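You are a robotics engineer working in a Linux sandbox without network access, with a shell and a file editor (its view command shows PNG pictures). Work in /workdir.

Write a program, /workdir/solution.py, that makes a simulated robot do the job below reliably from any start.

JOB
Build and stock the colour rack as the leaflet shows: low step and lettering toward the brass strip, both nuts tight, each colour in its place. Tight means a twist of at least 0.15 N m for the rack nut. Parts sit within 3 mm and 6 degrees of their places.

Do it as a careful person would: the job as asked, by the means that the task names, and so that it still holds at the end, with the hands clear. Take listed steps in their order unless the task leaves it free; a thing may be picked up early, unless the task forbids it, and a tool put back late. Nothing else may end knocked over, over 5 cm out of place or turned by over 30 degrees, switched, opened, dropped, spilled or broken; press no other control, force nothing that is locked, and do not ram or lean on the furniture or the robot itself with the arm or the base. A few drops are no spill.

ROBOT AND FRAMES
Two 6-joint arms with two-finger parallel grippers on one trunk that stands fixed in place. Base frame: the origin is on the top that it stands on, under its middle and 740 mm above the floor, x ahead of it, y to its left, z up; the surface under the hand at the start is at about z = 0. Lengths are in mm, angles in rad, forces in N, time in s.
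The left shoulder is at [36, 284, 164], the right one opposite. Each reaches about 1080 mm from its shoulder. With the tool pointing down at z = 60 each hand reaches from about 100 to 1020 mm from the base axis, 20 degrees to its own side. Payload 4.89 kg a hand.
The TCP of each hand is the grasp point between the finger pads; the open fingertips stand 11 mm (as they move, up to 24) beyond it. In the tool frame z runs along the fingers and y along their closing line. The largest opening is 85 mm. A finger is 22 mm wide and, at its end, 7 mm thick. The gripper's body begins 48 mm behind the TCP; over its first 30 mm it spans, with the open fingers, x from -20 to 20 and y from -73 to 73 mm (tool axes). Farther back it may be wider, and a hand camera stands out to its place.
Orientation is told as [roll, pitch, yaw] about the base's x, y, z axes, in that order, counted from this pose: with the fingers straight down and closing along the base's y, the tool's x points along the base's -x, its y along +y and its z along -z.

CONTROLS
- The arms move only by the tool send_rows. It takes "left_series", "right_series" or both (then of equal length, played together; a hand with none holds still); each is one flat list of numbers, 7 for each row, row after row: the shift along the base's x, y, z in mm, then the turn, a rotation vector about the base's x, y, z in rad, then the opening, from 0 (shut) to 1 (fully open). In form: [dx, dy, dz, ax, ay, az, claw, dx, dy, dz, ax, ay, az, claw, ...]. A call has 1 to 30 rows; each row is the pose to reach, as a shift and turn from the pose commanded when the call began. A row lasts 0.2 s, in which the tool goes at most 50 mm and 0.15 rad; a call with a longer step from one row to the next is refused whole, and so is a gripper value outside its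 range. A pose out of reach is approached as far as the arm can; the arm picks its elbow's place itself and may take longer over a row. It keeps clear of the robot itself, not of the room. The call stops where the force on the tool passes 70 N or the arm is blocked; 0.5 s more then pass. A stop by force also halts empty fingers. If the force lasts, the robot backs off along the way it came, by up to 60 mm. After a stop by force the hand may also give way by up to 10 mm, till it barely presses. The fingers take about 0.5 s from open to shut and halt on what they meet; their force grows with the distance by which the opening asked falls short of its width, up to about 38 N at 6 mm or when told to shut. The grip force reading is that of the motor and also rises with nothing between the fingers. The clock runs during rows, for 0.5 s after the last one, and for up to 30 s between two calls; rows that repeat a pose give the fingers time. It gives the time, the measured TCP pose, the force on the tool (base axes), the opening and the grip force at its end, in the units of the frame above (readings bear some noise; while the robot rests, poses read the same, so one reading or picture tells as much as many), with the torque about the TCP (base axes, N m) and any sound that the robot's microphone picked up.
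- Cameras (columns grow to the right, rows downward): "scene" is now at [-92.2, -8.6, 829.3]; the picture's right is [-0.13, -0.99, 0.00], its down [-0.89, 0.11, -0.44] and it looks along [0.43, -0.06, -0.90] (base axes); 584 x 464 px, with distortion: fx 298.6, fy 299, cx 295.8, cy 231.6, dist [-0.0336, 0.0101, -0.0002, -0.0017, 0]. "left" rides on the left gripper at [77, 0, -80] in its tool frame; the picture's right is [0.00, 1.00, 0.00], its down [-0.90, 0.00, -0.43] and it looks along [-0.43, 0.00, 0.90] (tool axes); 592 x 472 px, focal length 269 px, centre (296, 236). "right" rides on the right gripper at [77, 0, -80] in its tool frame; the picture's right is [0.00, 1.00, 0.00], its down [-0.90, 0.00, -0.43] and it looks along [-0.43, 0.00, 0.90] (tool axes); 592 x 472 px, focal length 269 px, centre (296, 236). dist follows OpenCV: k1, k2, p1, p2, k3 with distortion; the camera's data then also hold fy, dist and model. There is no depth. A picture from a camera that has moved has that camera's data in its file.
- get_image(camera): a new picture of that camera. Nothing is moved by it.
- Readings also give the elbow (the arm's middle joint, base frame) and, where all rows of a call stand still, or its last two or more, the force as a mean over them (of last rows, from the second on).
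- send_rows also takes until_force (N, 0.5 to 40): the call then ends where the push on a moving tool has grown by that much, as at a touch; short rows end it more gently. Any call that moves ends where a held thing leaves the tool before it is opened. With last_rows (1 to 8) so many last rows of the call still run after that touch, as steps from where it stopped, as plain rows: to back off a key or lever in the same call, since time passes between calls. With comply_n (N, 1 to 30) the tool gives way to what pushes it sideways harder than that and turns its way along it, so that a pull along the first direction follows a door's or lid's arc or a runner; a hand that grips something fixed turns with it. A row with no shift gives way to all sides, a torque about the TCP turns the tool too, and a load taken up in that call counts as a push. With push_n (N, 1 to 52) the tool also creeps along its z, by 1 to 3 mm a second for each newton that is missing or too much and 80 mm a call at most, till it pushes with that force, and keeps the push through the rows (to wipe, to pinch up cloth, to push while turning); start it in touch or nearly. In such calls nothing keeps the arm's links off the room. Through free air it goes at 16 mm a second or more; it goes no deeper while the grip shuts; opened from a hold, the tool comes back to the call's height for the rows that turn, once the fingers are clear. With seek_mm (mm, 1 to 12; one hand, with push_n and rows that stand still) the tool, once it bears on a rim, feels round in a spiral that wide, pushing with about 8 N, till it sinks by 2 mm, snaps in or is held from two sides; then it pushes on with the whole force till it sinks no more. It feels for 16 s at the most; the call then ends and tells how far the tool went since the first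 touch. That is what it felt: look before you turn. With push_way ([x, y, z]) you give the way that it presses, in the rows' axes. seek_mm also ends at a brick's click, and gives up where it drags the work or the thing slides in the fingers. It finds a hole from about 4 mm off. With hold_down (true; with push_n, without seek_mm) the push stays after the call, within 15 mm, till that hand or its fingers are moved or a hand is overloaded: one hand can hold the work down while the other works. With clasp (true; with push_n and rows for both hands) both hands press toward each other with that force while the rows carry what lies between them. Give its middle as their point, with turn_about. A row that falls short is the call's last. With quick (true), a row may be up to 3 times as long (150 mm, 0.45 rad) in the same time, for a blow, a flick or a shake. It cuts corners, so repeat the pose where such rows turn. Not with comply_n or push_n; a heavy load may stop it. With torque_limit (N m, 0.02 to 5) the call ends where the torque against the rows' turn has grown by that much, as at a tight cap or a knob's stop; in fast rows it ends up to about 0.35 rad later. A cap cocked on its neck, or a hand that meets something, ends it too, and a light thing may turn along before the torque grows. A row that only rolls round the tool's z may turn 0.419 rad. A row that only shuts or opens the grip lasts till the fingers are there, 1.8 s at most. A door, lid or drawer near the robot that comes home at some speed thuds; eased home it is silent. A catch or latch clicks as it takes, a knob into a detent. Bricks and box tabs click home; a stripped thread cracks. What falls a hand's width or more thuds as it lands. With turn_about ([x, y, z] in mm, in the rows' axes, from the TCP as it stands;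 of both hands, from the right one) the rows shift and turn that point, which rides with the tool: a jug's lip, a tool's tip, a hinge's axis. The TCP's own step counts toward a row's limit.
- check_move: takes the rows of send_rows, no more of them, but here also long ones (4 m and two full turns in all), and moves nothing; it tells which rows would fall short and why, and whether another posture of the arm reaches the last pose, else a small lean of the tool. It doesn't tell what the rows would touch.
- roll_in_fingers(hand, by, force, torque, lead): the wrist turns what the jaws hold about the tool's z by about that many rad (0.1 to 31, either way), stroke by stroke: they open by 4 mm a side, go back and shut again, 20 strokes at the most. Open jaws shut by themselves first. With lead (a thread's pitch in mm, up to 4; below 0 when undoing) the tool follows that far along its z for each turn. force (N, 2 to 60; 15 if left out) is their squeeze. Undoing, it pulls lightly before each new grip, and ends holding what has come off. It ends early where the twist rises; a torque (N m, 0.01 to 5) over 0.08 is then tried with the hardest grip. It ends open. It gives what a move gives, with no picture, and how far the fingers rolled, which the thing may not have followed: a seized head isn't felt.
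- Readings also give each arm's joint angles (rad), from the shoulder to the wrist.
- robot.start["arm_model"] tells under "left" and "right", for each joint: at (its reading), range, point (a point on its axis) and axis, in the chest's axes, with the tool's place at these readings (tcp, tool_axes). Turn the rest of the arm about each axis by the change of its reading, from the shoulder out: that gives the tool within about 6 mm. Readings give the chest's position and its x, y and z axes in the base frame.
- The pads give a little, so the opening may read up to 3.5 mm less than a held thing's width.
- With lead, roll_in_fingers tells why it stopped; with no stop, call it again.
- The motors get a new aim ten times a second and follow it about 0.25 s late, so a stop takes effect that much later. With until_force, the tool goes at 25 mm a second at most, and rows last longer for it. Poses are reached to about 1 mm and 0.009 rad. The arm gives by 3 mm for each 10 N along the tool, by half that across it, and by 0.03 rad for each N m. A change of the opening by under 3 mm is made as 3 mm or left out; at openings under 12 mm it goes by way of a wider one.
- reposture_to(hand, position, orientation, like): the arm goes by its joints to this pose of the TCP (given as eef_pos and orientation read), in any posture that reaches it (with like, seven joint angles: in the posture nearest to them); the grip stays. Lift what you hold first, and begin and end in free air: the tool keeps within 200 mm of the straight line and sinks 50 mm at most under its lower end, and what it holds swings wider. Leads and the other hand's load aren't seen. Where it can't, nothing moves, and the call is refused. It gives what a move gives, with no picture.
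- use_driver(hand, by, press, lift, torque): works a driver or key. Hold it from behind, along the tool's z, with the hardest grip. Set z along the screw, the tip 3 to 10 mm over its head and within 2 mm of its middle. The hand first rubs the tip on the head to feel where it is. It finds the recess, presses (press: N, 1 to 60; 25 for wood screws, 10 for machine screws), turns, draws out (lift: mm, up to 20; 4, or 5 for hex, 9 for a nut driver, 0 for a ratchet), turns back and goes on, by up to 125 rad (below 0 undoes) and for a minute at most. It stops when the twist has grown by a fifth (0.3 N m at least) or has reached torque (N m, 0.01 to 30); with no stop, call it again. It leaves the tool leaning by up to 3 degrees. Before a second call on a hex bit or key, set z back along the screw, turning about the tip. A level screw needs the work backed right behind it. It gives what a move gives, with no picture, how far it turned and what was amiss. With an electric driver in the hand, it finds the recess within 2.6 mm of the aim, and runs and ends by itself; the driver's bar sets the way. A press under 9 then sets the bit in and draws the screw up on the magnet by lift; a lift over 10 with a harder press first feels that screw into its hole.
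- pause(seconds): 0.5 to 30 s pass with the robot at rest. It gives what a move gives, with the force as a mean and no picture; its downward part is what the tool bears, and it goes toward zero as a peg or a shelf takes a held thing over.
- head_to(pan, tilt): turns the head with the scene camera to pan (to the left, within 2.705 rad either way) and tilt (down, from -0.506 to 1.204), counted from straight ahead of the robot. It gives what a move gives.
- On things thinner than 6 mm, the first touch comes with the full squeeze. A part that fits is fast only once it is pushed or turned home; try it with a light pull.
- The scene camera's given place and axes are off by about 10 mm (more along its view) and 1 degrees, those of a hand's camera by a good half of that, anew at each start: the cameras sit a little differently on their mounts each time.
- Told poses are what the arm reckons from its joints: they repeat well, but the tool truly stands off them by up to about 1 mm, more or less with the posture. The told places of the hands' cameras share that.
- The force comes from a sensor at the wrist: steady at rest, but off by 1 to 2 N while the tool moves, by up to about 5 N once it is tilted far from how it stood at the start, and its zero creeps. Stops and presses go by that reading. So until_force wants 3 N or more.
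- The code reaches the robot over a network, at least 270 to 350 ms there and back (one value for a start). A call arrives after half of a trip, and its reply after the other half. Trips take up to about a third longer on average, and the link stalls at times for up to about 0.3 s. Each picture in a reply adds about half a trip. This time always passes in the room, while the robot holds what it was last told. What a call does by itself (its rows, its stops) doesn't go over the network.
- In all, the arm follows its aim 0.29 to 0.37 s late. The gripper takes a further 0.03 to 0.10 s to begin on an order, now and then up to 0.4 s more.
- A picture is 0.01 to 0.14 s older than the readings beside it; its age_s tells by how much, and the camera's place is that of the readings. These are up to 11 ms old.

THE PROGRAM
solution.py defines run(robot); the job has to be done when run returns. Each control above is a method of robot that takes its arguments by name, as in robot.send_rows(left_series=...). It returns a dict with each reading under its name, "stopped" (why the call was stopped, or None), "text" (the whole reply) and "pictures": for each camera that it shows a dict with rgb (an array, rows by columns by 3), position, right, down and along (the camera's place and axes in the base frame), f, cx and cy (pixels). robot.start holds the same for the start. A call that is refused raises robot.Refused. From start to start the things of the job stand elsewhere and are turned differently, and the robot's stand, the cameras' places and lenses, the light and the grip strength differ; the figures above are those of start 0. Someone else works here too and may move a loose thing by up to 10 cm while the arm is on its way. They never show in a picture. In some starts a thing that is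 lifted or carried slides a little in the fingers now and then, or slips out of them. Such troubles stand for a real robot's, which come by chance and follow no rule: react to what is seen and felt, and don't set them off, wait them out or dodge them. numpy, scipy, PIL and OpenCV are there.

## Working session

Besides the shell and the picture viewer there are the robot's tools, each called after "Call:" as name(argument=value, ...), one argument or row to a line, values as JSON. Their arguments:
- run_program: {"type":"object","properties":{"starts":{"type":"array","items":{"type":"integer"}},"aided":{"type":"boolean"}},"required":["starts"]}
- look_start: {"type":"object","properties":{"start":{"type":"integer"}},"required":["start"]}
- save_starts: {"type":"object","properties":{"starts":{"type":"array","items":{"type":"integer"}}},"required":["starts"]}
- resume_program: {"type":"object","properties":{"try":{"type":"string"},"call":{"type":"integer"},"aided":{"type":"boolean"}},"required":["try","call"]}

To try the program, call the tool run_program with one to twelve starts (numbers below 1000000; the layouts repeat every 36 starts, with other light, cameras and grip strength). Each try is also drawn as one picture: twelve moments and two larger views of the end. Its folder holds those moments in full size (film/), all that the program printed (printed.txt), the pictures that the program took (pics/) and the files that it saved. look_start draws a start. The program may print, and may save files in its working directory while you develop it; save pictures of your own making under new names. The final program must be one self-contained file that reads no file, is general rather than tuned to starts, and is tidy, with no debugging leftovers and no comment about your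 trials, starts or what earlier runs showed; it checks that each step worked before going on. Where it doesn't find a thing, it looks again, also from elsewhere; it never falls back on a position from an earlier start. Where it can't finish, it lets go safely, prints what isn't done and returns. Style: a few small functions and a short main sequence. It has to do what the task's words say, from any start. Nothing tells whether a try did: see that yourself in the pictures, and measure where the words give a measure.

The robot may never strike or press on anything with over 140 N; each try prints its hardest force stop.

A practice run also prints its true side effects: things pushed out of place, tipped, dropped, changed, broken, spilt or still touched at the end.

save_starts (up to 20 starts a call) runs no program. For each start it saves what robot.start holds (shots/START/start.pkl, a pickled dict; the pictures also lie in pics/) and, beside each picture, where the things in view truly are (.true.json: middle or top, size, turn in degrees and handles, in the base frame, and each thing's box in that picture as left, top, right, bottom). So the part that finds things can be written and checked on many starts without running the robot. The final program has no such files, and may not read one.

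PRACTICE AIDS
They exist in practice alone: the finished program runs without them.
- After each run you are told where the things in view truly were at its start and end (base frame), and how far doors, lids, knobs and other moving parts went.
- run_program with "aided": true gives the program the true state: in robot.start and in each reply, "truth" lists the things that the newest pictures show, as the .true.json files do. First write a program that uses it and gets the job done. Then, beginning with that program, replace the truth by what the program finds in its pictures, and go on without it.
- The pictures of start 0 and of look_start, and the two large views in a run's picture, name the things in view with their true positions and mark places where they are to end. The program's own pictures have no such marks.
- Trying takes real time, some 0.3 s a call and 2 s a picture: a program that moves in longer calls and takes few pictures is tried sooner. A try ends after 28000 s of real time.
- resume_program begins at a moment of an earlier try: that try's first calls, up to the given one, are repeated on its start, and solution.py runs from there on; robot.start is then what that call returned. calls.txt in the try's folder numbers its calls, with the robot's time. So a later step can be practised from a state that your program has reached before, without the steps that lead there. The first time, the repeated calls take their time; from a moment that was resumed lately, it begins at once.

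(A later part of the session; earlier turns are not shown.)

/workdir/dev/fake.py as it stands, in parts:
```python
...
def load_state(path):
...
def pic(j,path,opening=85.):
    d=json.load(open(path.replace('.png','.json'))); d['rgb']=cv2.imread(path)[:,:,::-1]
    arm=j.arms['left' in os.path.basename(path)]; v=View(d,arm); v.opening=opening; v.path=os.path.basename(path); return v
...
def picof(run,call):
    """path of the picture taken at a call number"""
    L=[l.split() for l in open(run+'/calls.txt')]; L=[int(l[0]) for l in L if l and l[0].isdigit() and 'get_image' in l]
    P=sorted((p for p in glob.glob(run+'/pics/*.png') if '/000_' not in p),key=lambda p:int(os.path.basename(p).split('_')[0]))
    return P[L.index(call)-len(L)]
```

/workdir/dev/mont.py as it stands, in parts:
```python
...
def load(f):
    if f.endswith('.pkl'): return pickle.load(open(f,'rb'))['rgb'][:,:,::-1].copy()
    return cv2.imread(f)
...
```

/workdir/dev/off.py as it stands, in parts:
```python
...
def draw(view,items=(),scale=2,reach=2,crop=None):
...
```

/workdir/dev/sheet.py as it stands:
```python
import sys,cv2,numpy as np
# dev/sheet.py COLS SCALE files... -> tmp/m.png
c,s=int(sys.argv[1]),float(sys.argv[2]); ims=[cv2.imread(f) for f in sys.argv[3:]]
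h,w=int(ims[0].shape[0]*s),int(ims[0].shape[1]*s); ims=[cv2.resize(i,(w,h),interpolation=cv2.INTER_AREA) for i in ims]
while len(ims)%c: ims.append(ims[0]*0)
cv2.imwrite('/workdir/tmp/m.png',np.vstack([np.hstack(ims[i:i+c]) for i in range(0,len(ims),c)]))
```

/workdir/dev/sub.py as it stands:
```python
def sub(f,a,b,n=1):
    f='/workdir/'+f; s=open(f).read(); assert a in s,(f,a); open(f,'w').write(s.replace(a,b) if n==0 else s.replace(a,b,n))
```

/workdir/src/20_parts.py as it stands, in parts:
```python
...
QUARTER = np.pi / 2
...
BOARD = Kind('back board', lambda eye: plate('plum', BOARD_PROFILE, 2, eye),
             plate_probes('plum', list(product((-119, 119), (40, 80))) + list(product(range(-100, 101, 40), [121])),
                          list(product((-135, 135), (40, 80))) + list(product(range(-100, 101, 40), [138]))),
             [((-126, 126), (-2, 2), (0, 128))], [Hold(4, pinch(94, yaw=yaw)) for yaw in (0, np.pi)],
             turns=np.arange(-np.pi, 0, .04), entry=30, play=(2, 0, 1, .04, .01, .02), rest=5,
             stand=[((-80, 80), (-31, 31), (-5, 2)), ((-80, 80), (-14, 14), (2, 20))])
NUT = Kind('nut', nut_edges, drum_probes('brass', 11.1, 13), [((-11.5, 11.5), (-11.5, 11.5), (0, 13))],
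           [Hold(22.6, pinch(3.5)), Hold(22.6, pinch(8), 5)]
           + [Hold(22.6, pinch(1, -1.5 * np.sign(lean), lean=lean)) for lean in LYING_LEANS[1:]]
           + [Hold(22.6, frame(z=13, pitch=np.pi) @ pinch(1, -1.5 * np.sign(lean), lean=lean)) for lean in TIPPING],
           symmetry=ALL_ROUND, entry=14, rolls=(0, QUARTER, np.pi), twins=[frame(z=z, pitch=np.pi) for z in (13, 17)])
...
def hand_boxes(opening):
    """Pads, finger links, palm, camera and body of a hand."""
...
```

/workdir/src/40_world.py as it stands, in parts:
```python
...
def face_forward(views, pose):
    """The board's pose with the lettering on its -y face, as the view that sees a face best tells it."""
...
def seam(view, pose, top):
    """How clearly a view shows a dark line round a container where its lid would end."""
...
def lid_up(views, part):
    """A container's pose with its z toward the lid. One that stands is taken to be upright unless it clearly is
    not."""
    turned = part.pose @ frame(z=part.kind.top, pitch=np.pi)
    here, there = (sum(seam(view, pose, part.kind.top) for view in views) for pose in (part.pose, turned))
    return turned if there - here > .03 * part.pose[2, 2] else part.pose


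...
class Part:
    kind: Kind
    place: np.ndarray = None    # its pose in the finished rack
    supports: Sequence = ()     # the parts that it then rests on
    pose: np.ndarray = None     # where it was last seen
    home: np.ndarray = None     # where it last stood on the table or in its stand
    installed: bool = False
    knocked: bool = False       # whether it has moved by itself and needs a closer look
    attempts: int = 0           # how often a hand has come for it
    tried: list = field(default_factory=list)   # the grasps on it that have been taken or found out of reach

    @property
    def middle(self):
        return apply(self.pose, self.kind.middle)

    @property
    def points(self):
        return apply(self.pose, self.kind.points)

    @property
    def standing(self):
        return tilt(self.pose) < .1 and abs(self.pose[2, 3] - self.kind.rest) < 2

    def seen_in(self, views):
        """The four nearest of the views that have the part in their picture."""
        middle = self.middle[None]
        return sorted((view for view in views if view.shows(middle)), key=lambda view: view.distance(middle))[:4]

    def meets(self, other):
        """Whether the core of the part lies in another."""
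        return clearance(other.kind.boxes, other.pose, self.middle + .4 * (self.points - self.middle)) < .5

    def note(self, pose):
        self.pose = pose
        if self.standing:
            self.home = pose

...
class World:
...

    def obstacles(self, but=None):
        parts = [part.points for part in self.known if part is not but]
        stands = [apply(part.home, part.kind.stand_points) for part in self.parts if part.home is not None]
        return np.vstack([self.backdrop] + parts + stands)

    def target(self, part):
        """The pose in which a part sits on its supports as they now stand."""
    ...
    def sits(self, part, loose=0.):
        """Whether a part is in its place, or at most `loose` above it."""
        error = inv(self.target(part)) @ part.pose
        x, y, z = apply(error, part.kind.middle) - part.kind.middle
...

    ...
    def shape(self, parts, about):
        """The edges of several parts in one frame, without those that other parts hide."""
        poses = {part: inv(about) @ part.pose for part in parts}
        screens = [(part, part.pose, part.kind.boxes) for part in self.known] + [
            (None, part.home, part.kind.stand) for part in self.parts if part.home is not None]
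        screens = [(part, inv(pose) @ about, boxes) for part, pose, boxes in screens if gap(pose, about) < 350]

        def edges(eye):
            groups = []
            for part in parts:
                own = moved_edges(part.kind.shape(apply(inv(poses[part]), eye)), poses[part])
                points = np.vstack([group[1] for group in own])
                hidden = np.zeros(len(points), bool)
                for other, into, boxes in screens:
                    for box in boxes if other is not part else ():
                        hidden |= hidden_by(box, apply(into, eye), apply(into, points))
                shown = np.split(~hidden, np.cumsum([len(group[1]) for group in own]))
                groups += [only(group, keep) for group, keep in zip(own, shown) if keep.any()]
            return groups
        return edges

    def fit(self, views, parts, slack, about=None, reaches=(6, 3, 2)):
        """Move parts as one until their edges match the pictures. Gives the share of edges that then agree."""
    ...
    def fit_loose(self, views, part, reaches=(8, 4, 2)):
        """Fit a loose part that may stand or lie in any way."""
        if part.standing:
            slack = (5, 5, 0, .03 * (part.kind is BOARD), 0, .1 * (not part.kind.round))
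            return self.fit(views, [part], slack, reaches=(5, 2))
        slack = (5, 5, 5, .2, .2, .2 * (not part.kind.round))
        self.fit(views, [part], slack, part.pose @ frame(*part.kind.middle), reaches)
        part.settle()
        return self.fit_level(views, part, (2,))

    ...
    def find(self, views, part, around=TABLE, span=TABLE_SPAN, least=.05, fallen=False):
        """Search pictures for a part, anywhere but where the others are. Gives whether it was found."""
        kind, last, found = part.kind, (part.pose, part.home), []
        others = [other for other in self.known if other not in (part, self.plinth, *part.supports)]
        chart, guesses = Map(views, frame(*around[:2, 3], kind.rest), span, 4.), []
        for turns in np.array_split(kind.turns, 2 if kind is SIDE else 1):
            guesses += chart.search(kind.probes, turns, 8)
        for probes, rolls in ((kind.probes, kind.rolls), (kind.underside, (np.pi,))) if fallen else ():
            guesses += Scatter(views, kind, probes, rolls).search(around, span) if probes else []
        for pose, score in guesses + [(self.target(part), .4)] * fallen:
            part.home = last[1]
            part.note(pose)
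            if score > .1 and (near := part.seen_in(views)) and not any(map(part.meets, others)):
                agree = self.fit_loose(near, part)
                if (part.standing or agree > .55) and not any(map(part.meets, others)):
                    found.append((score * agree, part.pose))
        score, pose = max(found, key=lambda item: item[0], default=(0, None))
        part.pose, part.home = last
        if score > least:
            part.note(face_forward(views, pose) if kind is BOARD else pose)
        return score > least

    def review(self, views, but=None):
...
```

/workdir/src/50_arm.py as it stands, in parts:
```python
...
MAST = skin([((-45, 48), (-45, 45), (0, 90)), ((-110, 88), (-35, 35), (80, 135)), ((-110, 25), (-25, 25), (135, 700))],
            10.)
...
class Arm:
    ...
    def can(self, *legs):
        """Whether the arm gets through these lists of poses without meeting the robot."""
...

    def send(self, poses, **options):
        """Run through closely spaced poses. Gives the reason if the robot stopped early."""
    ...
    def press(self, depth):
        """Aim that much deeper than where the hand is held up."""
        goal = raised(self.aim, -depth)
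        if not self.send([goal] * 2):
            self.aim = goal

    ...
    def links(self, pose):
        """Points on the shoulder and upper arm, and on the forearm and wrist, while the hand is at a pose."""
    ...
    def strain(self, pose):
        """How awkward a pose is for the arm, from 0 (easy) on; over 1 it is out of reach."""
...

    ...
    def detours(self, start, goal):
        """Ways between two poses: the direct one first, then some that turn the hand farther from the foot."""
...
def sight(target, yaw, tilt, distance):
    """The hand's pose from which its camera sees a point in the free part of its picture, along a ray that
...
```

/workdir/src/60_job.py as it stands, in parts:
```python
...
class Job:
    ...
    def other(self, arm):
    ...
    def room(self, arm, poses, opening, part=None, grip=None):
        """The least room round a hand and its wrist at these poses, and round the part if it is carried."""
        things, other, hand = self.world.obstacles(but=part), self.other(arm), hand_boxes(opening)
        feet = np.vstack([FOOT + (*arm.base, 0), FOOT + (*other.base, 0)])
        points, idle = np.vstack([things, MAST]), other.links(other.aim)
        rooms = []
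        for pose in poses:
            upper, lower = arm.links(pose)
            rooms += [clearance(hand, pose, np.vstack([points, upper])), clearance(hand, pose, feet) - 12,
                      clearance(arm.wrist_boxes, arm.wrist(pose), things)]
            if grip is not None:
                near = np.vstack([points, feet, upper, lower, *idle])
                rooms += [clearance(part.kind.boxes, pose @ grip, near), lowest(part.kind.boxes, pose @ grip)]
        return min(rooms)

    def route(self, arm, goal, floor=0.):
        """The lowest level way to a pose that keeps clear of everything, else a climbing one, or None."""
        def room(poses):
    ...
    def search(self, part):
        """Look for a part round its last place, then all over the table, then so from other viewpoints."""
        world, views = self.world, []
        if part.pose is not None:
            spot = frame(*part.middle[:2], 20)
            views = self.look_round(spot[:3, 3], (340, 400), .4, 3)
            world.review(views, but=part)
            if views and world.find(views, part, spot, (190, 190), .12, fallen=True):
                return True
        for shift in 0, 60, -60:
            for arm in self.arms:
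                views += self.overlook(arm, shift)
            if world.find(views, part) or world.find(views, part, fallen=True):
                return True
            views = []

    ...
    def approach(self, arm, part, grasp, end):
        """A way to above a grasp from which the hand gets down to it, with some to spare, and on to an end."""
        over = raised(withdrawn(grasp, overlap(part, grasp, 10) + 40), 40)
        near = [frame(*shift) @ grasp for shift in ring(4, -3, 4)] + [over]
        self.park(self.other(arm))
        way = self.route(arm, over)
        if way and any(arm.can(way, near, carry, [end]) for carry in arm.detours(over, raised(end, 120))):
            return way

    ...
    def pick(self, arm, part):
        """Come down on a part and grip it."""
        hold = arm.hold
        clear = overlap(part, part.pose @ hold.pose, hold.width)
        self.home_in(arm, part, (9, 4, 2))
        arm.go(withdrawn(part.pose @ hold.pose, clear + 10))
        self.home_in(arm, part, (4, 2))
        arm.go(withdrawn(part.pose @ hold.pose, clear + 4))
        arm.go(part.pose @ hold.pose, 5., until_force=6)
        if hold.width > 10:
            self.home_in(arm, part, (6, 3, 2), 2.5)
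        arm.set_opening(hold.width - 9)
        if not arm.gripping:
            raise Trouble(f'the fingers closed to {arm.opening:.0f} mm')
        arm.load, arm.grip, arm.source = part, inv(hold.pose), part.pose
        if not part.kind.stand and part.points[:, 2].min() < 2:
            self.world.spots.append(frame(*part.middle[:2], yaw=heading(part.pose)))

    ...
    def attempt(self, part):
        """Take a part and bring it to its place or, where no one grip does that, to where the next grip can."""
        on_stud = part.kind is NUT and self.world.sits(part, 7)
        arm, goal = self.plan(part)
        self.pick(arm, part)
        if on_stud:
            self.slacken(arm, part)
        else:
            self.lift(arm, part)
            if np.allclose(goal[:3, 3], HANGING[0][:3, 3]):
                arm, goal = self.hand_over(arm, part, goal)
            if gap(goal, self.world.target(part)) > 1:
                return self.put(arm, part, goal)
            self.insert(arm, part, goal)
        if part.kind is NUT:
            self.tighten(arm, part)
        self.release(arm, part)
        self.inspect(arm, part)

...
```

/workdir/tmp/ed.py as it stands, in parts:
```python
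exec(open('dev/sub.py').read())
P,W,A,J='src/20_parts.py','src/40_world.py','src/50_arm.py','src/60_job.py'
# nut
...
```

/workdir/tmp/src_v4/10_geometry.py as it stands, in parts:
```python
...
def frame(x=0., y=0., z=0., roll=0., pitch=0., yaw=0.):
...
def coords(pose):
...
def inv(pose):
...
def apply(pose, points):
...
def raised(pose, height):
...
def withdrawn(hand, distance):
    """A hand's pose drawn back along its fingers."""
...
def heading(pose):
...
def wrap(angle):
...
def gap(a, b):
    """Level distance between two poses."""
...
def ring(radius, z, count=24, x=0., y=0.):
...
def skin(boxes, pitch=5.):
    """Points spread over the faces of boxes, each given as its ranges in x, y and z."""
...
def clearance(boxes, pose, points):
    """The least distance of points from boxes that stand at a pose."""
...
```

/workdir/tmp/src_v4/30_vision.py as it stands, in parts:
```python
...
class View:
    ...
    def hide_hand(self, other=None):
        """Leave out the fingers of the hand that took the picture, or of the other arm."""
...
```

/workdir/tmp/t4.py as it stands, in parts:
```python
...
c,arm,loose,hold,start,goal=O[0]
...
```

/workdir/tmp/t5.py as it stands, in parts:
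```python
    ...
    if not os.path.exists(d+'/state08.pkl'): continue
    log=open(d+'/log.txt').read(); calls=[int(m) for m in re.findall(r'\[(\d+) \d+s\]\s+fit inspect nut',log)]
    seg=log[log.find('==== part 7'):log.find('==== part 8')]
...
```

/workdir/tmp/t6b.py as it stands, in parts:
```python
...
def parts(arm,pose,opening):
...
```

View /workdir/tmp/m.png

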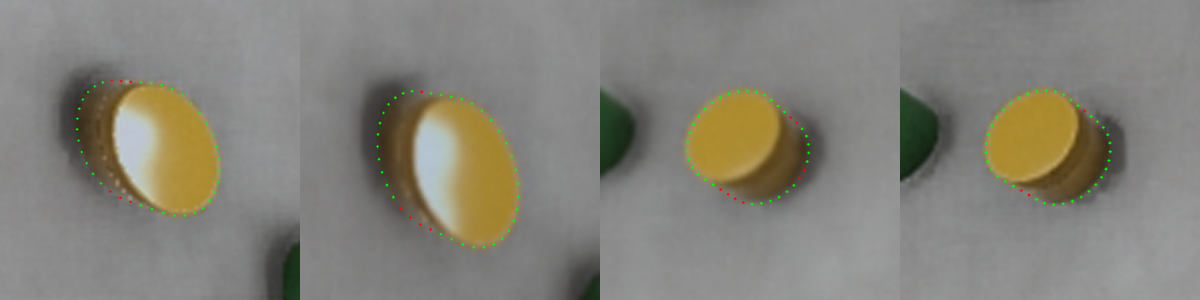

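```bash
cd /workdir && sed -n 432,446p runs/048_start6/calls.txt; ls runs/048_start6/ | grep -v "truth\|jpg" | head -30; ls runs/048_start6/film; cat > tmp/t13.py <<'EOF'
exec(open('dev/fake.py').read())
run='runs/048_start6'; j=load_state(run+'/state07.pkl'); w=j.world; p=w.board
R,L=j.arms
v=pic(j,picof(run,435)); R.aim=v.hand; print(coords(R.aim),coords(L.aim))
hold=p.kind.holds[0]
for hold in p.kind.holds:
    P=R.aim@inv(hold.pose)
    if abs(wrap(heading(P)-heading(w.target(p))))<.3: p.pose=P; R.load=p; R.grip=inv(hold.pose); R.hold=hold
R.reply=dict(R.reply); R.reply['right_opening']=4
plate=p.pose; middle=apply(plate,(0,0,45)); other=L; arm=R
ahead = np.arctan2(*(middle[:2] - other.base)[::-1])
yaws = [heading(arm.aim) + side + turn for side in (-QUARTER, QUARTER) for turn in (0, -.4, .4)]
yaws.sort(key=lambda yaw: abs(wrap(yaw - ahead)) + 2 * abs(np.cos(yaw - heading(plate))))
poses = [sight(middle, yaw, slant, distance) for slant, distance in ((.9, 290), (.7, 330)) for yaw in yaws]
Rp=np.vstack([*R.links(R.aim),apply(R.aim,skin(hand_boxes(4),10))])
for pose in poses:
    if L.strain(pose)<1 and j.room(L,[pose],85)>15:
        way=j.route(L,pose)
        if way:
            print('goal',coords(pose),len(way))
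            for k,q in enumerate(way):
                up,lo=L.links(q); Lp=np.vstack([up,lo])
                from scipy.spatial import cKDTree
                print(k,coords(q),'hand %.0f'%clearance(hand_boxes(85),q,Rp),'links %.0f'%cKDTree(Rp).query(Lp)[0].min(),'board %.0f'%clearance(hand_boxes(85),q,p.points))
            break
EOF
python3 tmp/t13.py
```

```text
432 1233.0 s send_rows
433 1233.5 s check_move
434 1236.9 s send_rows
435 1237.2 s get_image
436 1238.2 s check_move
437 1245.2 s send_rows
438 1250.7 s send_rows
439 1252.1 s send_rows
440 1252.7 s check_move
441 1259.7 s send_rows
442 1264.8 s send_rows
443 1265.2 s check_move
444 1268.6 s send_rows
445 1271.0 s send_rows
446 1272.6 s send_rows
calls.txt
film
film.png
log.txt
pics
printed.txt
solution.py
state00.pkl
state01.pkl
state02.pkl
state03.pkl
state04.pkl
state05.pkl
state06.pkl
state07.pkl
00_0s.png
01_79s.png
02_188s.png
03_309s.png
04_614s.png
05_1079s.png
06_1486s.png
07_2050s.png
08_2808s.png
09_3278s.png
10_3838s.png
11_4254s.png
[403.951 -62.894 244.789  -0.005  -0.001  -1.451] [ 384.031 -180.325  163.072    0.      -0.002   -2.642]
goal [288.042 -76.873 344.11    0.     -0.74    0.119] 28
0 [ 384.031 -180.325  199.28     0.      -0.002   -2.642] hand 0 links 1 board 5
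1 [ 384.031 -180.325  235.487    0.      -0.002   -2.642] hand 0 links 1 board 24
2 [ 384.031 -180.325  271.695    0.      -0.002   -2.642] hand 0 links 2 board 25
3 [ 384.031 -180.325  307.902    0.      -0.002   -2.642] hand 0 links 2 board 40
4 [ 384.031 -180.325  344.11     0.      -0.002   -2.642] hand 0 links 1 board 40
5 [ 363.292 -182.59   341.386    0.      -0.036   -2.517] hand 0 links 2 board 40
6 [ 344.085 -186.212  338.933    0.      -0.069   -2.391] hand 0 links 2 board 40
7 [ 326.695 -190.931  336.753    0.      -0.103   -2.266] hand 0 links 2 board 40
8 [ 311.358 -196.441  334.843    0.      -0.136   -2.14 ] hand 0 links 3 board 40
9 [ 298.251 -202.401  333.203    0.      -0.17    -2.015] hand 0 links 4 board 40
10 [ 287.484 -208.441  331.831    0.      -0.203   -1.889] hand 0 links 3 board 40
11 [ 279.103 -214.177  330.726    0.      -0.237   -1.764] hand 0 links 1 board 40
12 [ 273.083 -219.221  329.886    0.      -0.27    -1.638] hand 0 links 3 board 40
13 [ 269.329 -223.19   329.308    0.      -0.304   -1.513] hand 0 links 1 board 40
14 [ 267.68  -225.722  328.99    -0.      -0.337   -1.387] hand 0 links 3 board 40
15 [ 267.907 -226.484  328.929    0.      -0.371   -1.261] hand 0 links 2 board 40
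16 [ 269.727 -225.181  329.122   -0.      -0.405   -1.136] hand 0 links 8 board 40
17 [ 272.8   -221.571  329.565    0.      -0.438   -1.01 ] hand 2 links 12 board 40
18 [ 276.746 -215.464  330.254    0.      -0.472   -0.885] hand 0 links 20 board 40
19 [ 281.151 -206.74   331.186    0.      -0.505   -0.759] hand 0 links 28 board 40
20 [ 285.576 -195.342  332.357    0.      -0.539   -0.634] hand 0 links 37 board 40
21 [ 289.572 -181.289  333.761    0.      -0.572   -0.508] hand 0 links 46 board 40
22 [ 292.69  -164.672  335.394    0.      -0.606   -0.383] hand 0 links 56 board 40
23 [ 294.491 -145.655  337.251    0.      -0.639   -0.257] hand 0 links 66 board 40
24 [ 294.562 -124.473  339.326    0.      -0.673   -0.132] hand 0 links 76 board 40
25 [ 292.524 -101.425  341.615   -0.      -0.706   -0.006] hand 0 links 86 board 40
26 [288.042 -76.873 344.11    0.     -0.74    0.119] hand 0 links 95 board 40
27 [288.042 -76.873 344.11    0.     -0.74    0.119] hand 0 links 95 board 40
```

```bash
cd /workdir && sed -i 's/^R,L=j.arms/R,L=j.arms; L.aim=L.parking/' tmp/t13.py && sed -i "s/'board %.0f'%clearance(hand_boxes(85),q,p.points))/[int(clearance(hand_boxes(85),q,x)) for x in (*R.links(R.aim),apply(R.aim,skin(hand_boxes(4),10)),p.points)])/" tmp/t13.py && python3 tmp/t13.py | tail -26; python3 dev/sheet.py 2 1 runs/048_start6/film/05_1079s.png runs/048_start6/film/06_1486s.png
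```

```text
29 [471.673 626.231 329.048  -0.     -0.405   0.971] hand 40 links 305 [40, 40, 40, 40]
30 [484.759 599.802 329.206   0.     -0.419   0.935] hand 40 links 309 [40, 40, 40, 40]
31 [495.909 572.572 329.408   0.     -0.433   0.9  ] hand 40 links 311 [40, 40, 40, 40]
32 [505.073 544.687 329.652   0.     -0.447   0.864] hand 40 links 311 [40, 40, 40, 40]
33 [512.216 516.296 329.939   0.     -0.461   0.829] hand 40 links 313 [40, 40, 40, 40]
34 [517.311 487.55  330.268  -0.     -0.475   0.794] hand 40 links 312 [40, 40, 40, 40]
35 [520.343 458.603 330.64    0.     -0.489   0.758] hand 40 links 294 [40, 40, 40, 40]
36 [521.31  429.608 331.052   0.     -0.503   0.723] hand 40 links 278 [40, 40, 40, 40]
37 [520.219 400.716 331.507   0.     -0.517   0.687] hand 40 links 259 [40, 40, 40, 40]
38 [517.09  372.078 332.002  -0.     -0.531   0.652] hand 40 links 237 [40, 40, 40, 40]
39 [511.954 343.845 332.538  -0.     -0.545   0.616] hand 40 links 217 [40, 40, 40, 40]
40 [504.852 316.161 333.114   0.     -0.558   0.581] hand 40 links 198 [40, 40, 40, 40]
41 [495.837 289.169 333.73    0.     -0.572   0.545] hand 40 links 182 [40, 40, 40, 40]
42 [484.972 263.006 334.386   0.     -0.586   0.51 ] hand 40 links 171 [40, 40, 40, 40]
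43 [472.329 237.803 335.081   0.     -0.6     0.474] hand 40 links 165 [40, 40, 40, 40]
44 [465.155 206.687 335.816   0.     -0.614   0.439] hand 40 links 157 [40, 40, 40, 40]
45 [458.029 172.652 336.588   0.     -0.628   0.403] hand 40 links 151 [40, 40, 40, 40]
46 [447.797 138.558 337.399  -0.     -0.642   0.368] hand 18 links 142 [40, 40, 18, 40]
47 [434.404 104.691 338.248   0.     -0.656   0.332] hand 0 links 140 [40, 40, 0, 40]
48 [417.819  71.35  339.134   0.     -0.67    0.297] hand 0 links 138 [40, 40, 0, 40]
49 [398.044  38.836 340.057   0.     -0.684   0.261] hand 0 links 131 [40, 27, 0, 40]
50 [375.106   7.454 341.016   0.     -0.698   0.226] hand 0 links 121 [40, 5, 0, 40]
51 [349.064 -22.492 342.012   0.     -0.712   0.19 ] hand 0 links 107 [40, 0, 0, 40]
52 [320.004 -50.7   343.043   0.     -0.726   0.155] hand 0 links 92 [40, 0, 0, 40]
53 [288.042 -76.873 344.11    0.     -0.74    0.119] hand 0 links 95 [40, 0, 40, 40]
54 [288.042 -76.873 344.11    0.     -0.74    0.119] hand 0 links 95 [40, 0, 40, 40]
```

View /workdir/tmp/m.png

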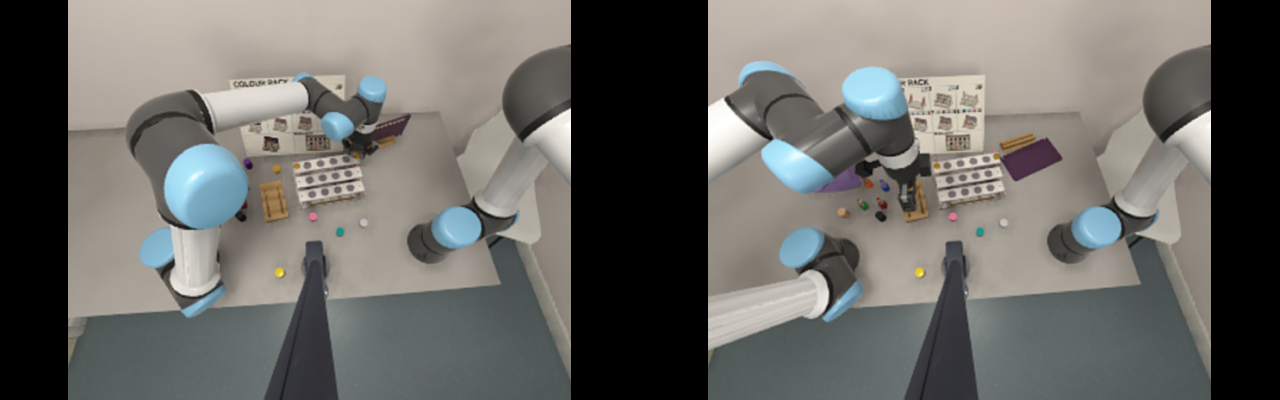

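```bash
cd /workdir && for s in 18 23; do grep -B7 -A8 "did not arrive: out of reach" runs/048_start$s/log.txt | grep -v " no: " | cut -c1-190; echo; done; grep -h "left the tool {" runs/0{21,25,32,38,48}_*/log.txt | wc -l; for f in runs/0{32,38,48}_*/log.txt; do awk -v f=$f '/==== part/{p=$5" "$6" "$7} /!!.*left the tool/{printf "%s %s %s | ", f, p, $4}' $f; done | sed 's/runs\///g;s/\/log.txt//g'
```

```text
[652 1594s]    fit rack True right agree 0.94 [-0.16  0.11  0.15] [0. 0. 1.]
[652 1594s]    fit measure shelf right agree 0.96 [ 0.07 -0.11  0.  ] [0. 0. 0.]
[652 1594s]    fit fit_held purple jar right agree 1.00 [ 0.4  -0.01 -0.73] [0. 0. 0.]
[654 1598s]    send_rows {'until_force': 4} z 113.4 F [1.5, -0.5, 2.4] open 30.0 stopped in row 8 (right hand): the force on the tool changed by as much as was asked; the  {} 
[654 1598s]  lower: True calls 2 [-0.34 -0.07 -0.01] F [1.5, -0.5, 2.4]
[657 1603s]    send_rows {} z 125.1 F [2.2, -0.6, 0.8] open 36.9  {'right hand out of reach, approached as far as the arm can': "row 2 (row 2: the arm would meet the robot's body; short by 7
[657 1603s]    off course right [ 17.92   1.25 -13.52] F [2.2, -0.6, 0.8] bias [-0.11  0.5   0.09]
[657 1603s] !! release the right hand did not arrive: out of reach
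[666 1621s]    review silver pot 0.59
[666 1621s] find purple jar True (array([ 403.1 , -184.32,   91.44]), 'tilt 0.00')
[675 1640s]    fit fit_loose purple jar right agree 0.88 [-0.16  0.19 -0.02] [-4.  6.  0.]
[675 1640s]    fit fit_level purple jar right agree 0.88 [-0.05 -0.    0.  ] [-0.  0. -0.]
[678 1651s]  LOOKED purple jar [ 402.97 -184.56   91.42] tilt 180 truth (675, [404.0, -185.0, 92.0], -129.0, 0)
[683 1700s]  plan left hand [ 393.04 -188.94  114.14   -0.     -0.65    0.42] w 30 goal [255.08 240.47  25.86   0.     0.92   0.  ]
[684 1700s]    fit fit_level purple jar left agree 1.00 [0.52 0.21 0.  ] [  0.   0. -14.]
[686 1702s]    fit fit_level purple jar left agree 1.00 [1.29 0.36 0.  ] [  0.   0. -14.]

[291 783s]  plan left hand [208.24 434.93  27.8    0.    -0.45  -2.36] w 22.6 goal [ 307.85 -163.39   27.8     0.     -0.45    0.04]
[292 783s]    fit fit_level nut left agree 1.00 [-0.09 -0.21  0.  ] [0. 0. 0.]
[294 785s]    fit fit_level nut left agree 0.98 [0.1  0.11 0.  ] [0. 0. 0.]
[297 789s]    fit fit_level nut left agree 0.94 [-0.07 -0.15  0.  ] [0. 0. 0.]
[298 792s]  picked, opening 22.4 F [1.2, 0.6, 0.9]
[299 793s]    send_rows {} z 30.9 F [1.0, 0.5, 0.0] open 22.4  {'left hand out of reach, approached as far as the arm can': "row 2 (row 2: the arm would meet the robot's body; short by 4.0 m
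[299 793s]    off course left [-0.06  0.28 -5.02] F [1.0, 0.5, 0.0] bias [-0.71  0.42 -0.  ]
[299 793s] !! lift the left hand did not arrive: out of reach
[309 803s]    send_rows {} z 30.9 F [0.9, 0.5, 0.2] open 22.4  {'left hand out of reach, approached as far as the arm can': "row 1 (row 1: the arm would meet the robot's body; short by 29.0 
[309 803s]    off course left [ -15.79  -15.9  -165.24] F [0.9, 0.5, 0.2] bias [-0.71  0.42 -0.  ]
[309 803s] !! travel the left hand did not arrive: out of reach
[310 804s]    send_rows {'until_force': 4} z 28.1 F [0.6, 0.5, 0.8] open 22.4 stopped in row 2 (left hand): the force on the tool changed by as much as was asked; the c {} 

0
032_start1 2 shelf  insert | 038_start10 2 shelf  travel | 038_start14 5 nut  lift | 038_start15 12 black jar travel | 038_start17 4 shelf  lift | 038_start17 4 shelf  insert | 038_start17 4 shelf  travel | 038_start18 3 shelf  travel | 038_start19 3 shelf  lift | 048_start14 3 shelf  lift | 048_start14 5 nut  lift | 048_start18 14 purple jar travel | 048_start20 6 nut  travel | 
```

```bash
cd /workdir && awk '/==== part 14/{f=1} /==== part 15/{f=0} f' runs/048_start18/log.txt | grep -v " no: \|fit_level\|fit_loose" | cut -c1-170 | head -60; awk '/==== part 5/{f=1} /==== part 7/{f=0} f' runs/048_start23/log.txt | grep -v " no: \|fit_level\|fit_loose\|roll_in" | cut -c1-150 | sed -n 8,40p
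```

```text
[584 1449s] ==== part 14 purple jar
[587 1462s]  plan right hand [197.85 313.78  41.94   0.     0.     0.39] w 30 goal [ 402.47 -184.95  113.29    0.      0.      0.08]
[594 1470s]  picked, opening 30.0 F [0.0, 0.5, 1.3]
[598 1477s]    send_rows {} z 192.8 F [0.1, 0.1, 0.8] open 21.3 stopped in row 5 (right hand): the held thing left the tool; the commanded pose is now the measured one {'
[598 1477s] !! travel the right hand did not arrive: stopped in row 5 (right hand): the held thing left the tool; the commanded pose is now the measured one
[610 1496s] find purple jar True (array([306.63, 393.36,  12.45]), 'tilt 1.57')
[627 1548s]  LOOKED purple jar [307.59 393.53  15.  ] tilt 90 truth (624, [307.0, 393.0, 15.0], 126.0, 90)
[640 1573s]  plan right hand [291.14 381.72  29.28   0.    -0.65   0.62] w 30 goal [ 388.23 -186.1   112.59   -0.      0.92   -3.06]
[647 1582s]  picked, opening 30.0 F [1.6, -0.7, 1.4]
[652 1594s]    fit rack True right agree 0.94 [-0.16  0.11  0.15] [0. 0. 1.]
[652 1594s]    fit measure shelf right agree 0.96 [ 0.07 -0.11  0.  ] [0. 0. 0.]
[652 1594s]    fit fit_held purple jar right agree 1.00 [ 0.4  -0.01 -0.73] [0. 0. 0.]
[654 1598s]    send_rows {'until_force': 4} z 113.4 F [1.5, -0.5, 2.4] open 30.0 stopped in row 8 (right hand): the force on the tool changed by as much as was asked; the
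[654 1598s]  lower: True calls 2 [-0.34 -0.07 -0.01] F [1.5, -0.5, 2.4]
[657 1603s]    send_rows {} z 125.1 F [2.2, -0.6, 0.8] open 36.9  {'right hand out of reach, approached as far as the arm can': "row 2 (row 2: the arm would meet the robo
[657 1603s]    off course right [ 17.92   1.25 -13.52] F [2.2, -0.6, 0.8] bias [-0.11  0.5   0.09]
[657 1603s] !! release the right hand did not arrive: out of reach
[666 1621s]    review silver pot 0.59
[666 1621s] find purple jar True (array([ 403.1 , -184.32,   91.44]), 'tilt 0.00')
[678 1651s]  LOOKED purple jar [ 402.97 -184.56   91.42] tilt 180 truth (675, [404.0, -185.0, 92.0], -129.0, 0)
[683 1700s]  plan left hand [ 393.04 -188.94  114.14   -0.     -0.65    0.42] w 30 goal [255.08 240.47  25.86   0.     0.92   0.  ]
[690 1709s]  picked, opening 29.6 F [-0.8, 0.0, 0.1]
[697 1723s]    send_rows {'until_force': 4} z 28.5 F [-0.7, -0.9, 2.5] open 29.3 stopped in row 7 (left hand): the force on the tool changed by as much as was asked; the 
[697 1723s]  lower: True calls 2 [ 0.87 -0.55  2.97] F [-0.7, -0.9, 2.5]
[713 1764s] find purple jar True (array([231.69, 239.22,  15.  ]), 'tilt 1.57')
[726 1801s]  LOOKED purple jar [231.91 238.84  15.  ] tilt 90 truth (722, [232.0, 239.0, 15.0], -90.0, 90)
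[730 1812s]  plan left hand [254.62 238.66  25.86   0.     0.92  -0.01] w 30 goal [ 391.61 -185.66  115.21    0.     -0.65    0.08]
[737 1821s]  picked, opening 29.6 F [-0.5, -0.2, 2.1]
[742 1832s]    fit rack True left agree 0.94 [-0.48 -0.04 -0.18] [ 0.  0. -0.]
[742 1832s]    fit measure shelf left agree 0.97 [-0.09  0.03  0.  ] [ 0.  0. -0.]
[742 1832s]    fit fit_held purple jar left agree 1.00 [ 0.45 -0.08 -0.93] [-0.  0. -0.]
[744 1836s]    send_rows {'until_force': 4} z 115.7 F [-0.7, 0.0, 0.5] open 29.3 stopped in row 8 (left hand): the force on the tool changed by as much as was asked; the 
[744 1836s]  lower: True calls 2 [-0.77  0.07  0.34] F [-0.7, 0.0, 0.5]
[748 1842s]    fit rack True left agree 0.82 [ 0.15  0.18 -0.22] [0. 0. 1.]
[748 1842s]    fit inspect purple jar left agree 0.85 [-0.56  0.11  0.  ] [ 0.  0. -0.]
[748 1842s]  seated [-0.81 -0.34  0.    0.    0.   -0.  ]
[255 700s]    fit rack True left agree 0.92 [-0.31 -0.03 -0.  ] [ 0.  0. -2.]
[255 700s]    fit inspect shelf left agree 0.81 [-0.68 -0.06 -0.  ] [ 0.  0. -0.]
[255 700s]    fit inspect nut left agree 0.90 [-0.39  0.07 -0.  ] [ 0.  0. -0.]
[255 700s]  seated [-0.52 -0.24 -0.    0.    0.   -0.  ]
[255 700s] ==== part 6 nut
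[291 783s]  plan left hand [208.24 434.93  27.8    0.    -0.45  -2.36] w 22.6 goal [ 307.85 -163.39   27.8     0.     -0.45    0.04]
[298 792s]  picked, opening 22.4 F [1.2, 0.6, 0.9]
[299 793s]    send_rows {} z 30.9 F [1.0, 0.5, 0.0] open 22.4  {'left hand out of reach, approached as far as the arm can': "row 2 (row 2: the arm wou
[299 793s]    off course left [-0.06  0.28 -5.02] F [1.0, 0.5, 0.0] bias [-0.71  0.42 -0.  ]
[299 793s] !! lift the left hand did not arrive: out of reach
[309 803s]    send_rows {} z 30.9 F [0.9, 0.5, 0.2] open 22.4  {'left hand out of reach, approached as far as the arm can': "row 1 (row 1: the arm wou
[309 803s]    off course left [ -15.79  -15.9  -165.24] F [0.9, 0.5, 0.2] bias [-0.71  0.42 -0.  ]
[309 803s] !! travel the left hand did not arrive: out of reach
[310 804s]    send_rows {'until_force': 4} z 28.1 F [0.6, 0.5, 0.8] open 22.4 stopped in row 2 (left hand): the force on the tool changed by as much a
[434 952s]  LOOKED nut [202.05 428.49   6.5 ] tilt 0 truth None
[439 1018s]  plan right hand [208.78 421.76  27.8    0.     0.45  -0.79] w 22.6 goal [ 405.18 -448.18   27.8     0.      0.45   -0.04]
[446 1027s]  picked, opening 22.4 F [-1.4, 0.4, 0.7]
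[453 1047s]    send_rows {'until_force': 4} z 28.0 F [-1.2, 0.5, 1.4] open 22.4 stopped in row 13 (right hand): the force on the tool changed by as mu
[453 1047s]  lower: True calls 2 [ 0.29 -0.35  0.25] F [-1.2, 0.5, 1.4]
[464 1067s] find nut True (array([ 395.46, -447.99,    8.18]), 'tilt 0.17')
[483 1110s]  LOOKED nut [ 396.09 -448.36    6.5 ] tilt 0 truth None
[487 1122s]  plan right hand [ 396.09 -448.36   27.94   -0.      0.      0.13] w 22.6 goal [412.72 -69.47 133.53   0.     0.     0.02]
[494 1130s]  picked, opening 22.7 F [0.9, 0.1, 0.9]
[499 1138s]    fit rack True right agree 0.94 [-0.46  0.84 -0.23] [ 0.  0. -1.]
[499 1138s]    fit fit_held nut right agree 1.00 [-0.07 -0.03  0.58] [-0.  0. -0.]
[501 1144s]    send_rows {'until_force': 4} z 136.9 F [0.0, -0.2, 0.9] open 22.7 stopped in row 11 (right hand): the force on the tool changed by as m
[501 1144s]  lower: True calls 2 [ 0.13 -0.04  4.38] F [0.0, -0.2, 0.9]
[510 1342s]    fit rack True right agree 0.80 [0.56 0.11 0.29] [ 0.  0. -4.]
[510 1342s]    fit inspect shelf right agree 1.00 [-0.24 -0.01 -0.  ] [0. 0. 7.]
[510 1342s]    fit inspect nut right agree 0.97 [ 0.18  0.56 -0.  ] [ 0.  0. -0.]
[510 1342s]  seated [ 0.91  0.09 -0.    0.    0.   -0.  ]
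```

```bash
cd /workdir && python3 - <<'EOF'
import pickle,glob
last=None
for f in sorted(glob.glob('runs/048_start18/truth*.pkl')):
    for t in pickle.load(open(f,'rb')):
        if 'purple' in t['name'] and 'jar' in t['name']:
            c={k:v for k,v in t.items() if k in('centre','yaw','tilt')}
            if c!=last: print(f,c); last=c
print(t)
EOF
cat > tmp/t14.py <<'EOF'
exec(open('dev/fake.py').read())
run='runs/048_start18'; j=load_state(run+'/state14.pkl'); w=j.world; p=w.parts[14]
L=[l.split() for l in open(run+'/calls.txt')]; L=[int(l[0]) for l in L if l and l[0].isdigit() and 'get_image' in l]
rows=[]
for lo,hi,pose in ((666,678,frame(402.97,-184.56,91.42-21)),(610,627,frame(307.59,393.53,15,pitch=QUARTER,yaw=np.radians(36))@frame(z=-21)),(713,726,frame(231.9,238.84,15,pitch=QUARTER)@frame(z=-21))):
    cs=[c for c in L if lo<c<=hi]; V=[pic(j,picof(run,c)).hide_hand() for c in cs]; p.pose=pose
    turned=pose@frame(z=42,pitch=np.pi)
    print(cs,[(round(seam(v,pose,42),3),round(seam(v,turned,42),3)) for v in V])
    rows.append(np.hstack([cv2.resize(draw(v,[(p.kind.shape,pose)],scale=5,crop=20),(330,330)) for v in V[-3:]]))
cv2.imwrite('tmp/m.png',np.vstack(rows))
EOF
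python3 tmp/t14.py
```

```text
runs/048_start18/truth0006.pkl {'centre': [198.0, 314.0, 21.0], 'yaw': 69.0, 'tilt': 0}
runs/048_start18/truth0604.pkl {'centre': [307.0, 393.0, 15.0], 'yaw': 126.0, 'tilt': 90}
runs/048_start18/truth0652.pkl {'centre': [403.0, -186.0, 111.0], 'yaw': -129.0, 'tilt': 1}
runs/048_start18/truth0660.pkl {'centre': [404.0, -185.0, 92.0], 'yaw': -129.0, 'tilt': 0}
runs/048_start18/truth0707.pkl {'centre': [232.0, 239.0, 15.0], 'yaw': -90.0, 'tilt': 90}
runs/048_start18/truth0742.pkl {'centre': [402.0, -186.0, 112.0], 'yaw': -142.0, 'tilt': 1}
runs/048_start18/truth0748.pkl {'centre': [402.0, -185.0, 92.0], 'yaw': -142.0, 'tilt': 0}
{'name': 'red lacquer bottle', 'centre': [441.0, -82.0, 133.0], 'size': [30.0, 30.0, 68.0], 'yaw': 15.0, 'tilt': 0, 'foot_top_z': [99.0, 167.0]}
[669, 672, 675] [(np.float32(0.068), np.float32(0.174)), (np.float32(0.025), np.float32(0.137)), (np.float32(0.061), np.float32(0.108))]
[618, 621, 624] [(np.float32(-0.002), np.float32(0.225)), (np.float32(0.002), np.float32(0.232)), (np.float32(-0.003), np.float32(0.193))]
[716, 719, 722] [(np.float32(0.2), np.float32(-0.0)), (np.float32(0.216), np.float32(0.004)), (np.float32(0.188), np.float32(0.002))]
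```

View /workdir/tmp/m.png

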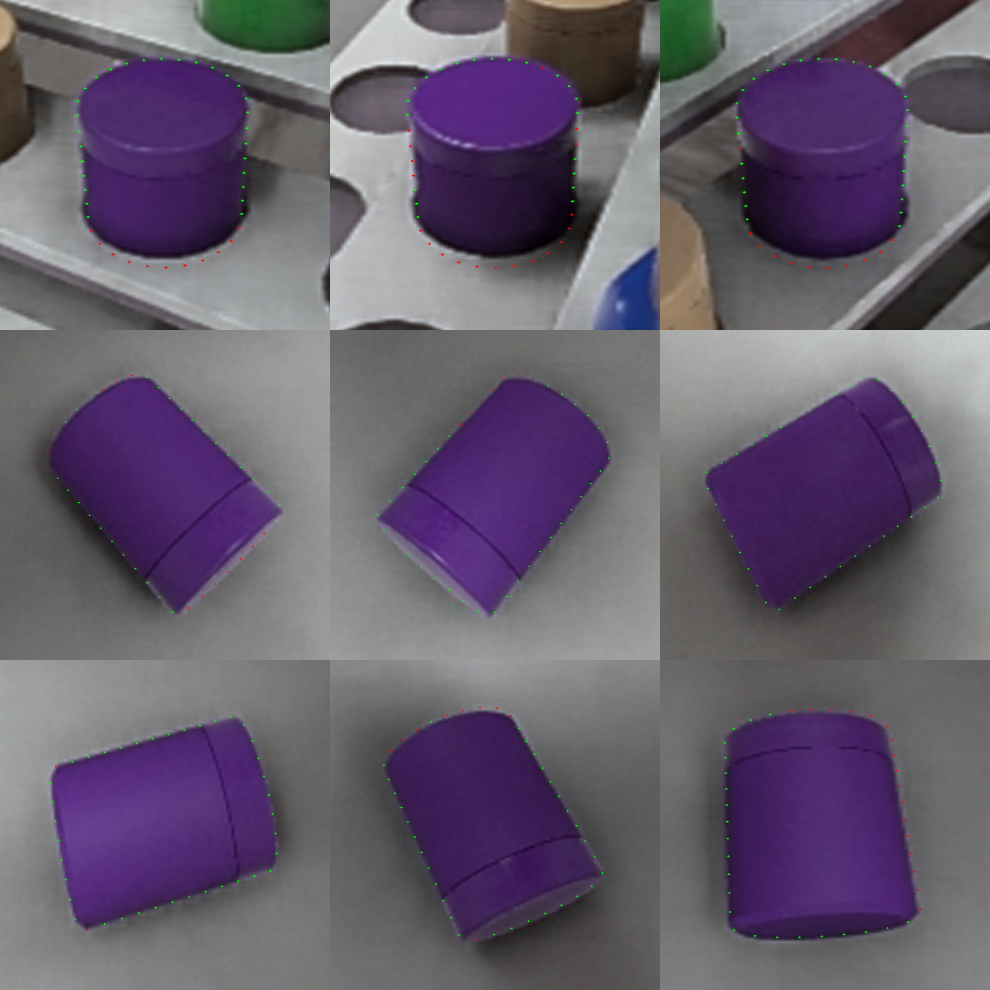

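```bash
cd /workdir && rm -rf tmp/src_v5 && cp -r src tmp/src_v5 && python3 - <<'EOF'
exec(open('dev/sub.py').read())
W='src/40_world.py'; J='src/60_job.py'; A='src/50_arm.py'
sub(W,'''    turned = part.pose @ frame(z=part.kind.top, pitch=np.pi)
    here, there = (sum(seam(view, pose, part.kind.top) for view in views) for pose in (part.pose, turned))
    return turned if there - here > .03 * part.pose[2, 2] else part.pose
''','''    def evidence(pose):
        return (1 + .6 * pose[2, 2]) * sum(seam(view, pose, part.kind.top) for view in views) + .015 * pose[2, 2]

    return max(part.pose, part.pose @ frame(z=part.kind.top, pitch=np.pi), key=evidence)
''')
sub(W,'''found out of reach

''','''found out of reach
    misses: list = field(default_factory=list)  # where it seemed to be and could not be gripped

''')
sub(W,'''    def meets(self, other):
        """Whether the core of the part lies in another."""
        return clearance(other.kind.boxes, other.pose, self.middle + .4 * (self.points - self.middle)) < .5

''','''    @property
    def doubt(self):
        """How often it could not be gripped where it now seems to be."""
        return sum(np.linalg.norm(self.middle - miss) < 25 for miss in self.misses)

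''')
sub(W,'''    def obstacles(self, but=None):''','''    @property
    def solids(self):
        """Each part, or None for a stand, with its pose and its boxes."""
        stands = [(None, part.home, part.kind.stand) for part in self.parts if part.home is not None]
        return [(part, part.pose, part.kind.boxes) for part in self.known] + [stand for stand in stands if stand[2]]

    def clashes(self, part):
        """Whether the core of a part lies in another thing."""
        core = part.middle + .4 * (part.points - part.middle)
        return any(clearance(boxes, pose, core) < .5 for other, pose, boxes in self.solids
                   if other not in (part, *part.supports))

    def obstacles(self, but=None):''')
sub(W,'''        screens = [(part, part.pose, part.kind.boxes) for part in self.known] + [
            (None, part.home, part.kind.stand) for part in self.parts if part.home is not None]
        screens = [(part, inv(pose) @ about, boxes) for part, pose, boxes in screens if gap(pose, about) < 350]
''','''        screens = [(part, inv(pose) @ about, boxes) for part, pose, boxes in self.solids if gap(pose, about) < 350]
''')
sub(W,'''            return self.fit(views, [part], slack, reaches=(5, 2))''','''            return self.fit(views, [part], slack, reaches=(6, 4, 2))''')
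sub(W,'''        others = [other for other in self.known if other not in (part, self.plinth, *part.supports)]
''','')
sub(W,'''            if score > .1 and (near := part.seen_in(views)) and not any(map(part.meets, others)):
                agree = self.fit_loose(near, part)
                if (part.standing or agree > .55) and not any(map(part.meets, others)):
                    found.append((score * agree, part.pose))
        score, pose = max(found, key=lambda item: item[0], default=(0, None))
        part.pose, part.home = last
        if score > least:
            part.note(face_forward(views, pose) if kind is BOARD else pose)
        return score > least
''','''            if score > .1 and (near := part.seen_in(views)) and not self.clashes(part):
                agree = self.fit_loose(near, part)
                if score * agree > least and (part.standing or agree > .55) and not self.clashes(part):
                    found.append((score * agree * .6 ** part.doubt, part.pose))
        part.pose, part.home = last
        if found:
            _, pose = max(found, key=lambda item: item[0])
            part.note(face_forward(views, pose) if kind is BOARD else pose)
        return bool(found)
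''')
sub(J,'''        points, idle = np.vstack([things, MAST]), other.links(other.aim)
        rooms = []''','''        points = np.vstack([things, MAST, *other.links(other.aim)])
        idle = apply(other.aim, skin(hand_boxes(other.opening), 12.))
        rooms = []''')
sub(J,'''            rooms += [clearance(hand, pose, np.vstack([points, upper])), clearance(hand, pose, feet) - 12,''',
'''            rooms += [clearance(hand, pose, np.vstack([points, upper, idle])), clearance(hand, pose, feet) - 12,''')
sub(J,'''near = np.vstack([points, feet, upper, lower, *idle])''','''near = np.vstack([points, feet, upper, lower])''')
sub(J,'''        """Look for a part round its last place, then all over the table, then so from other viewpoints."""
        world, views = self.world, []
        if part.pose is not None:''','''        """Look for a part round its last place, unless that is in doubt, then all over the table, then so from
        other viewpoints."""
        world, views = self.world, []
        if part.pose is not None and part.doubt % 3 < 2:''')
sub(J,'''if world.find(views, part) or world.find(views, part, fallen=True):''','''if world.find(views, part, least=.3) or world.find(views, part, fallen=True):''')
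sub(J,'''for shift in ring(4, -3, 4)] + [over]''','''for shift in ring(4, -3, 4)] + [raised(grasp, 32), over]''')
sub(J,'''        if way and any(arm.can(way, near, carry, [end]) for carry in arm.detours(over, raised(end, 120))):
''','''        ending = [end, withdrawn(end, 45)]
        if way and any(arm.can(way, near, carry, ending) for carry in arm.detours(over, raised(end, 120))):
''')
sub(J,'''        arm.load, arm.grip, arm.source = part, inv(hold.pose), part.pose
''','''        arm.load, arm.grip, arm.source, part.misses = part, inv(hold.pose), part.pose, []
''')
sub(J,'''        on_stud = part.kind is NUT and self.world.sits(part, 7)
''','''        on_stud = part.kind is NUT and self.world.sits(part, 7)
        part.misses.append(part.middle)
''')
sub(A,'''        if not self.send([goal] * 2):
            self.aim = goal''','''        if not self.send([goal] * 2) and np.linalg.norm((self.pose - goal)[:3, 3]) < depth + 6:
            self.aim = goal''')
EOF
grep -n "meets" src/*.py tmp/t3.py tmp/t4.py; cat tmp/t3.py; cat tmp/t4.py
```

```text
src/20_parts.py:153:    entry: float = 6.                   # how far above its place it first meets the rack
exec(open('dev/fake.py').read())
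import warnings
for run,state in (('027_start4',8),('028_start4',0),('029_start4',2),('030_start4',5)):
    run='runs/'+run
    for f in sorted(glob.glob(run+'/drop*.pkl')):
        d=pickle.load(open(f,'rb')); j=load_state('runs/025_start4/state%02d.pkl'%state); w=j.world
        if not d['truth']: print(f,'no truth'); continue
        for p,pose in zip([w.plinth]+w.parts,d['poses']): p.pose=pose
        for p in w.parts[state:d['i']]:
            if not (p.pose is None or p.standing): p.pose=frame(*d['poses'][w.parts.index(p)+1][:3,3]) if p.kind.round else None
        p=w.parts[d['i']]; p.pose=d['drop']; V=[pic(j,picof(run,c)).hide_hand() for c in d['calls']]
        t=time.time(); ok=w.find(V,p,frame(*p.middle[:2],20),(190,190),.12,True); t=time.time()-t
        T=d['truth']; print(run[5:8],p.kind.name.ljust(14),ok,'%.1fs'%t,'err',(p.middle-T['centre']).round(1),'tilt %.0f/%.0f'%(np.degrees(tilt(p.pose)),T['tilt']),'z %.1f'%p.middle[2],end=' ')
        C=[pic(j,picof(run,c)).hide_hand() for c in d['close']]
        if ok and len(C)>1: a=w.fit_loose(C,p,(6,3,2)); print('| %.2f'%a,(p.middle-T['centre']).round(1),'%.0f'%np.degrees(tilt(p.pose)),end='')
        print()
        if ok and C: cv2.imwrite('tmp/d%s_%02d.png'%(run[5:8],d['i']),cv2.resize(draw(C[0],[(w.shape([p],p.pose),p.pose)],3,crop=25),(260,260)))
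ims=[cv2.imread(f) for f in sorted(glob.glob('tmp/d0*.png'))]
while len(ims)%5: ims.append(ims[0]*0)
cv2.imwrite('tmp/m.png',np.vstack([np.hstack(ims[i:i+5]) for i in range(0,len(ims),5)]))
exec(open('dev/fake.py').read())
j=load_state('runs/032_start1/state02.pkl'); w=j.world
V=[pic(j,picof('runs/032_start1',c)).hide_hand() for c in (165,168,171)]
p=w.shelves[0]; q=min(w.shelves,key=lambda s:np.hypot(*(s.pose[:2,3]-(367,-367)))); p.swap(q); w.spots=[level(p.pose)]; p.pose=frame(330,-280,240)
old={o:o.middle for o in w.known}
t=time.time(); w.review(V,p); print('review',time.time()-t,[(o.kind.name,(o.middle-old[o]).round(1)) for o in w.known if o.knocked])
t=time.time(); print(w.find(V,p,frame(330,-280,20),(190,190),.12,True),coords(p.pose),time.time()-t)
for goals in w.destinations(p):
    t=time.time(); O=sorted(j.options(p,goals),key=lambda o:o[0]); print(len(goals),len(O),'%.1fs'%(time.time()-t))
    for c,arm,loose,hold,start,goal in O[:5]: print('  %.2f'%c,arm.name,coords(start@hold.pose),coords(goal@hold.pose),coords(goal)[:3])
c,arm,loose,hold,start,goal=O[0]
arm.load=p; arm.aim=goal@hold.pose; p.pose=goal
for goals in w.destinations(p):
    t=time.time(); O=sorted(j.options(p,goals),key=lambda o:o[0]); print(len(goals),len(O),'%.1fs'%(time.time()-t))
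    for c,arm,loose,hold,start,goal in O[:5]: print('  %.2f'%c,arm.name,coords(start@hold.pose),coords(goal@hold.pose),coords(hold.pose))
```

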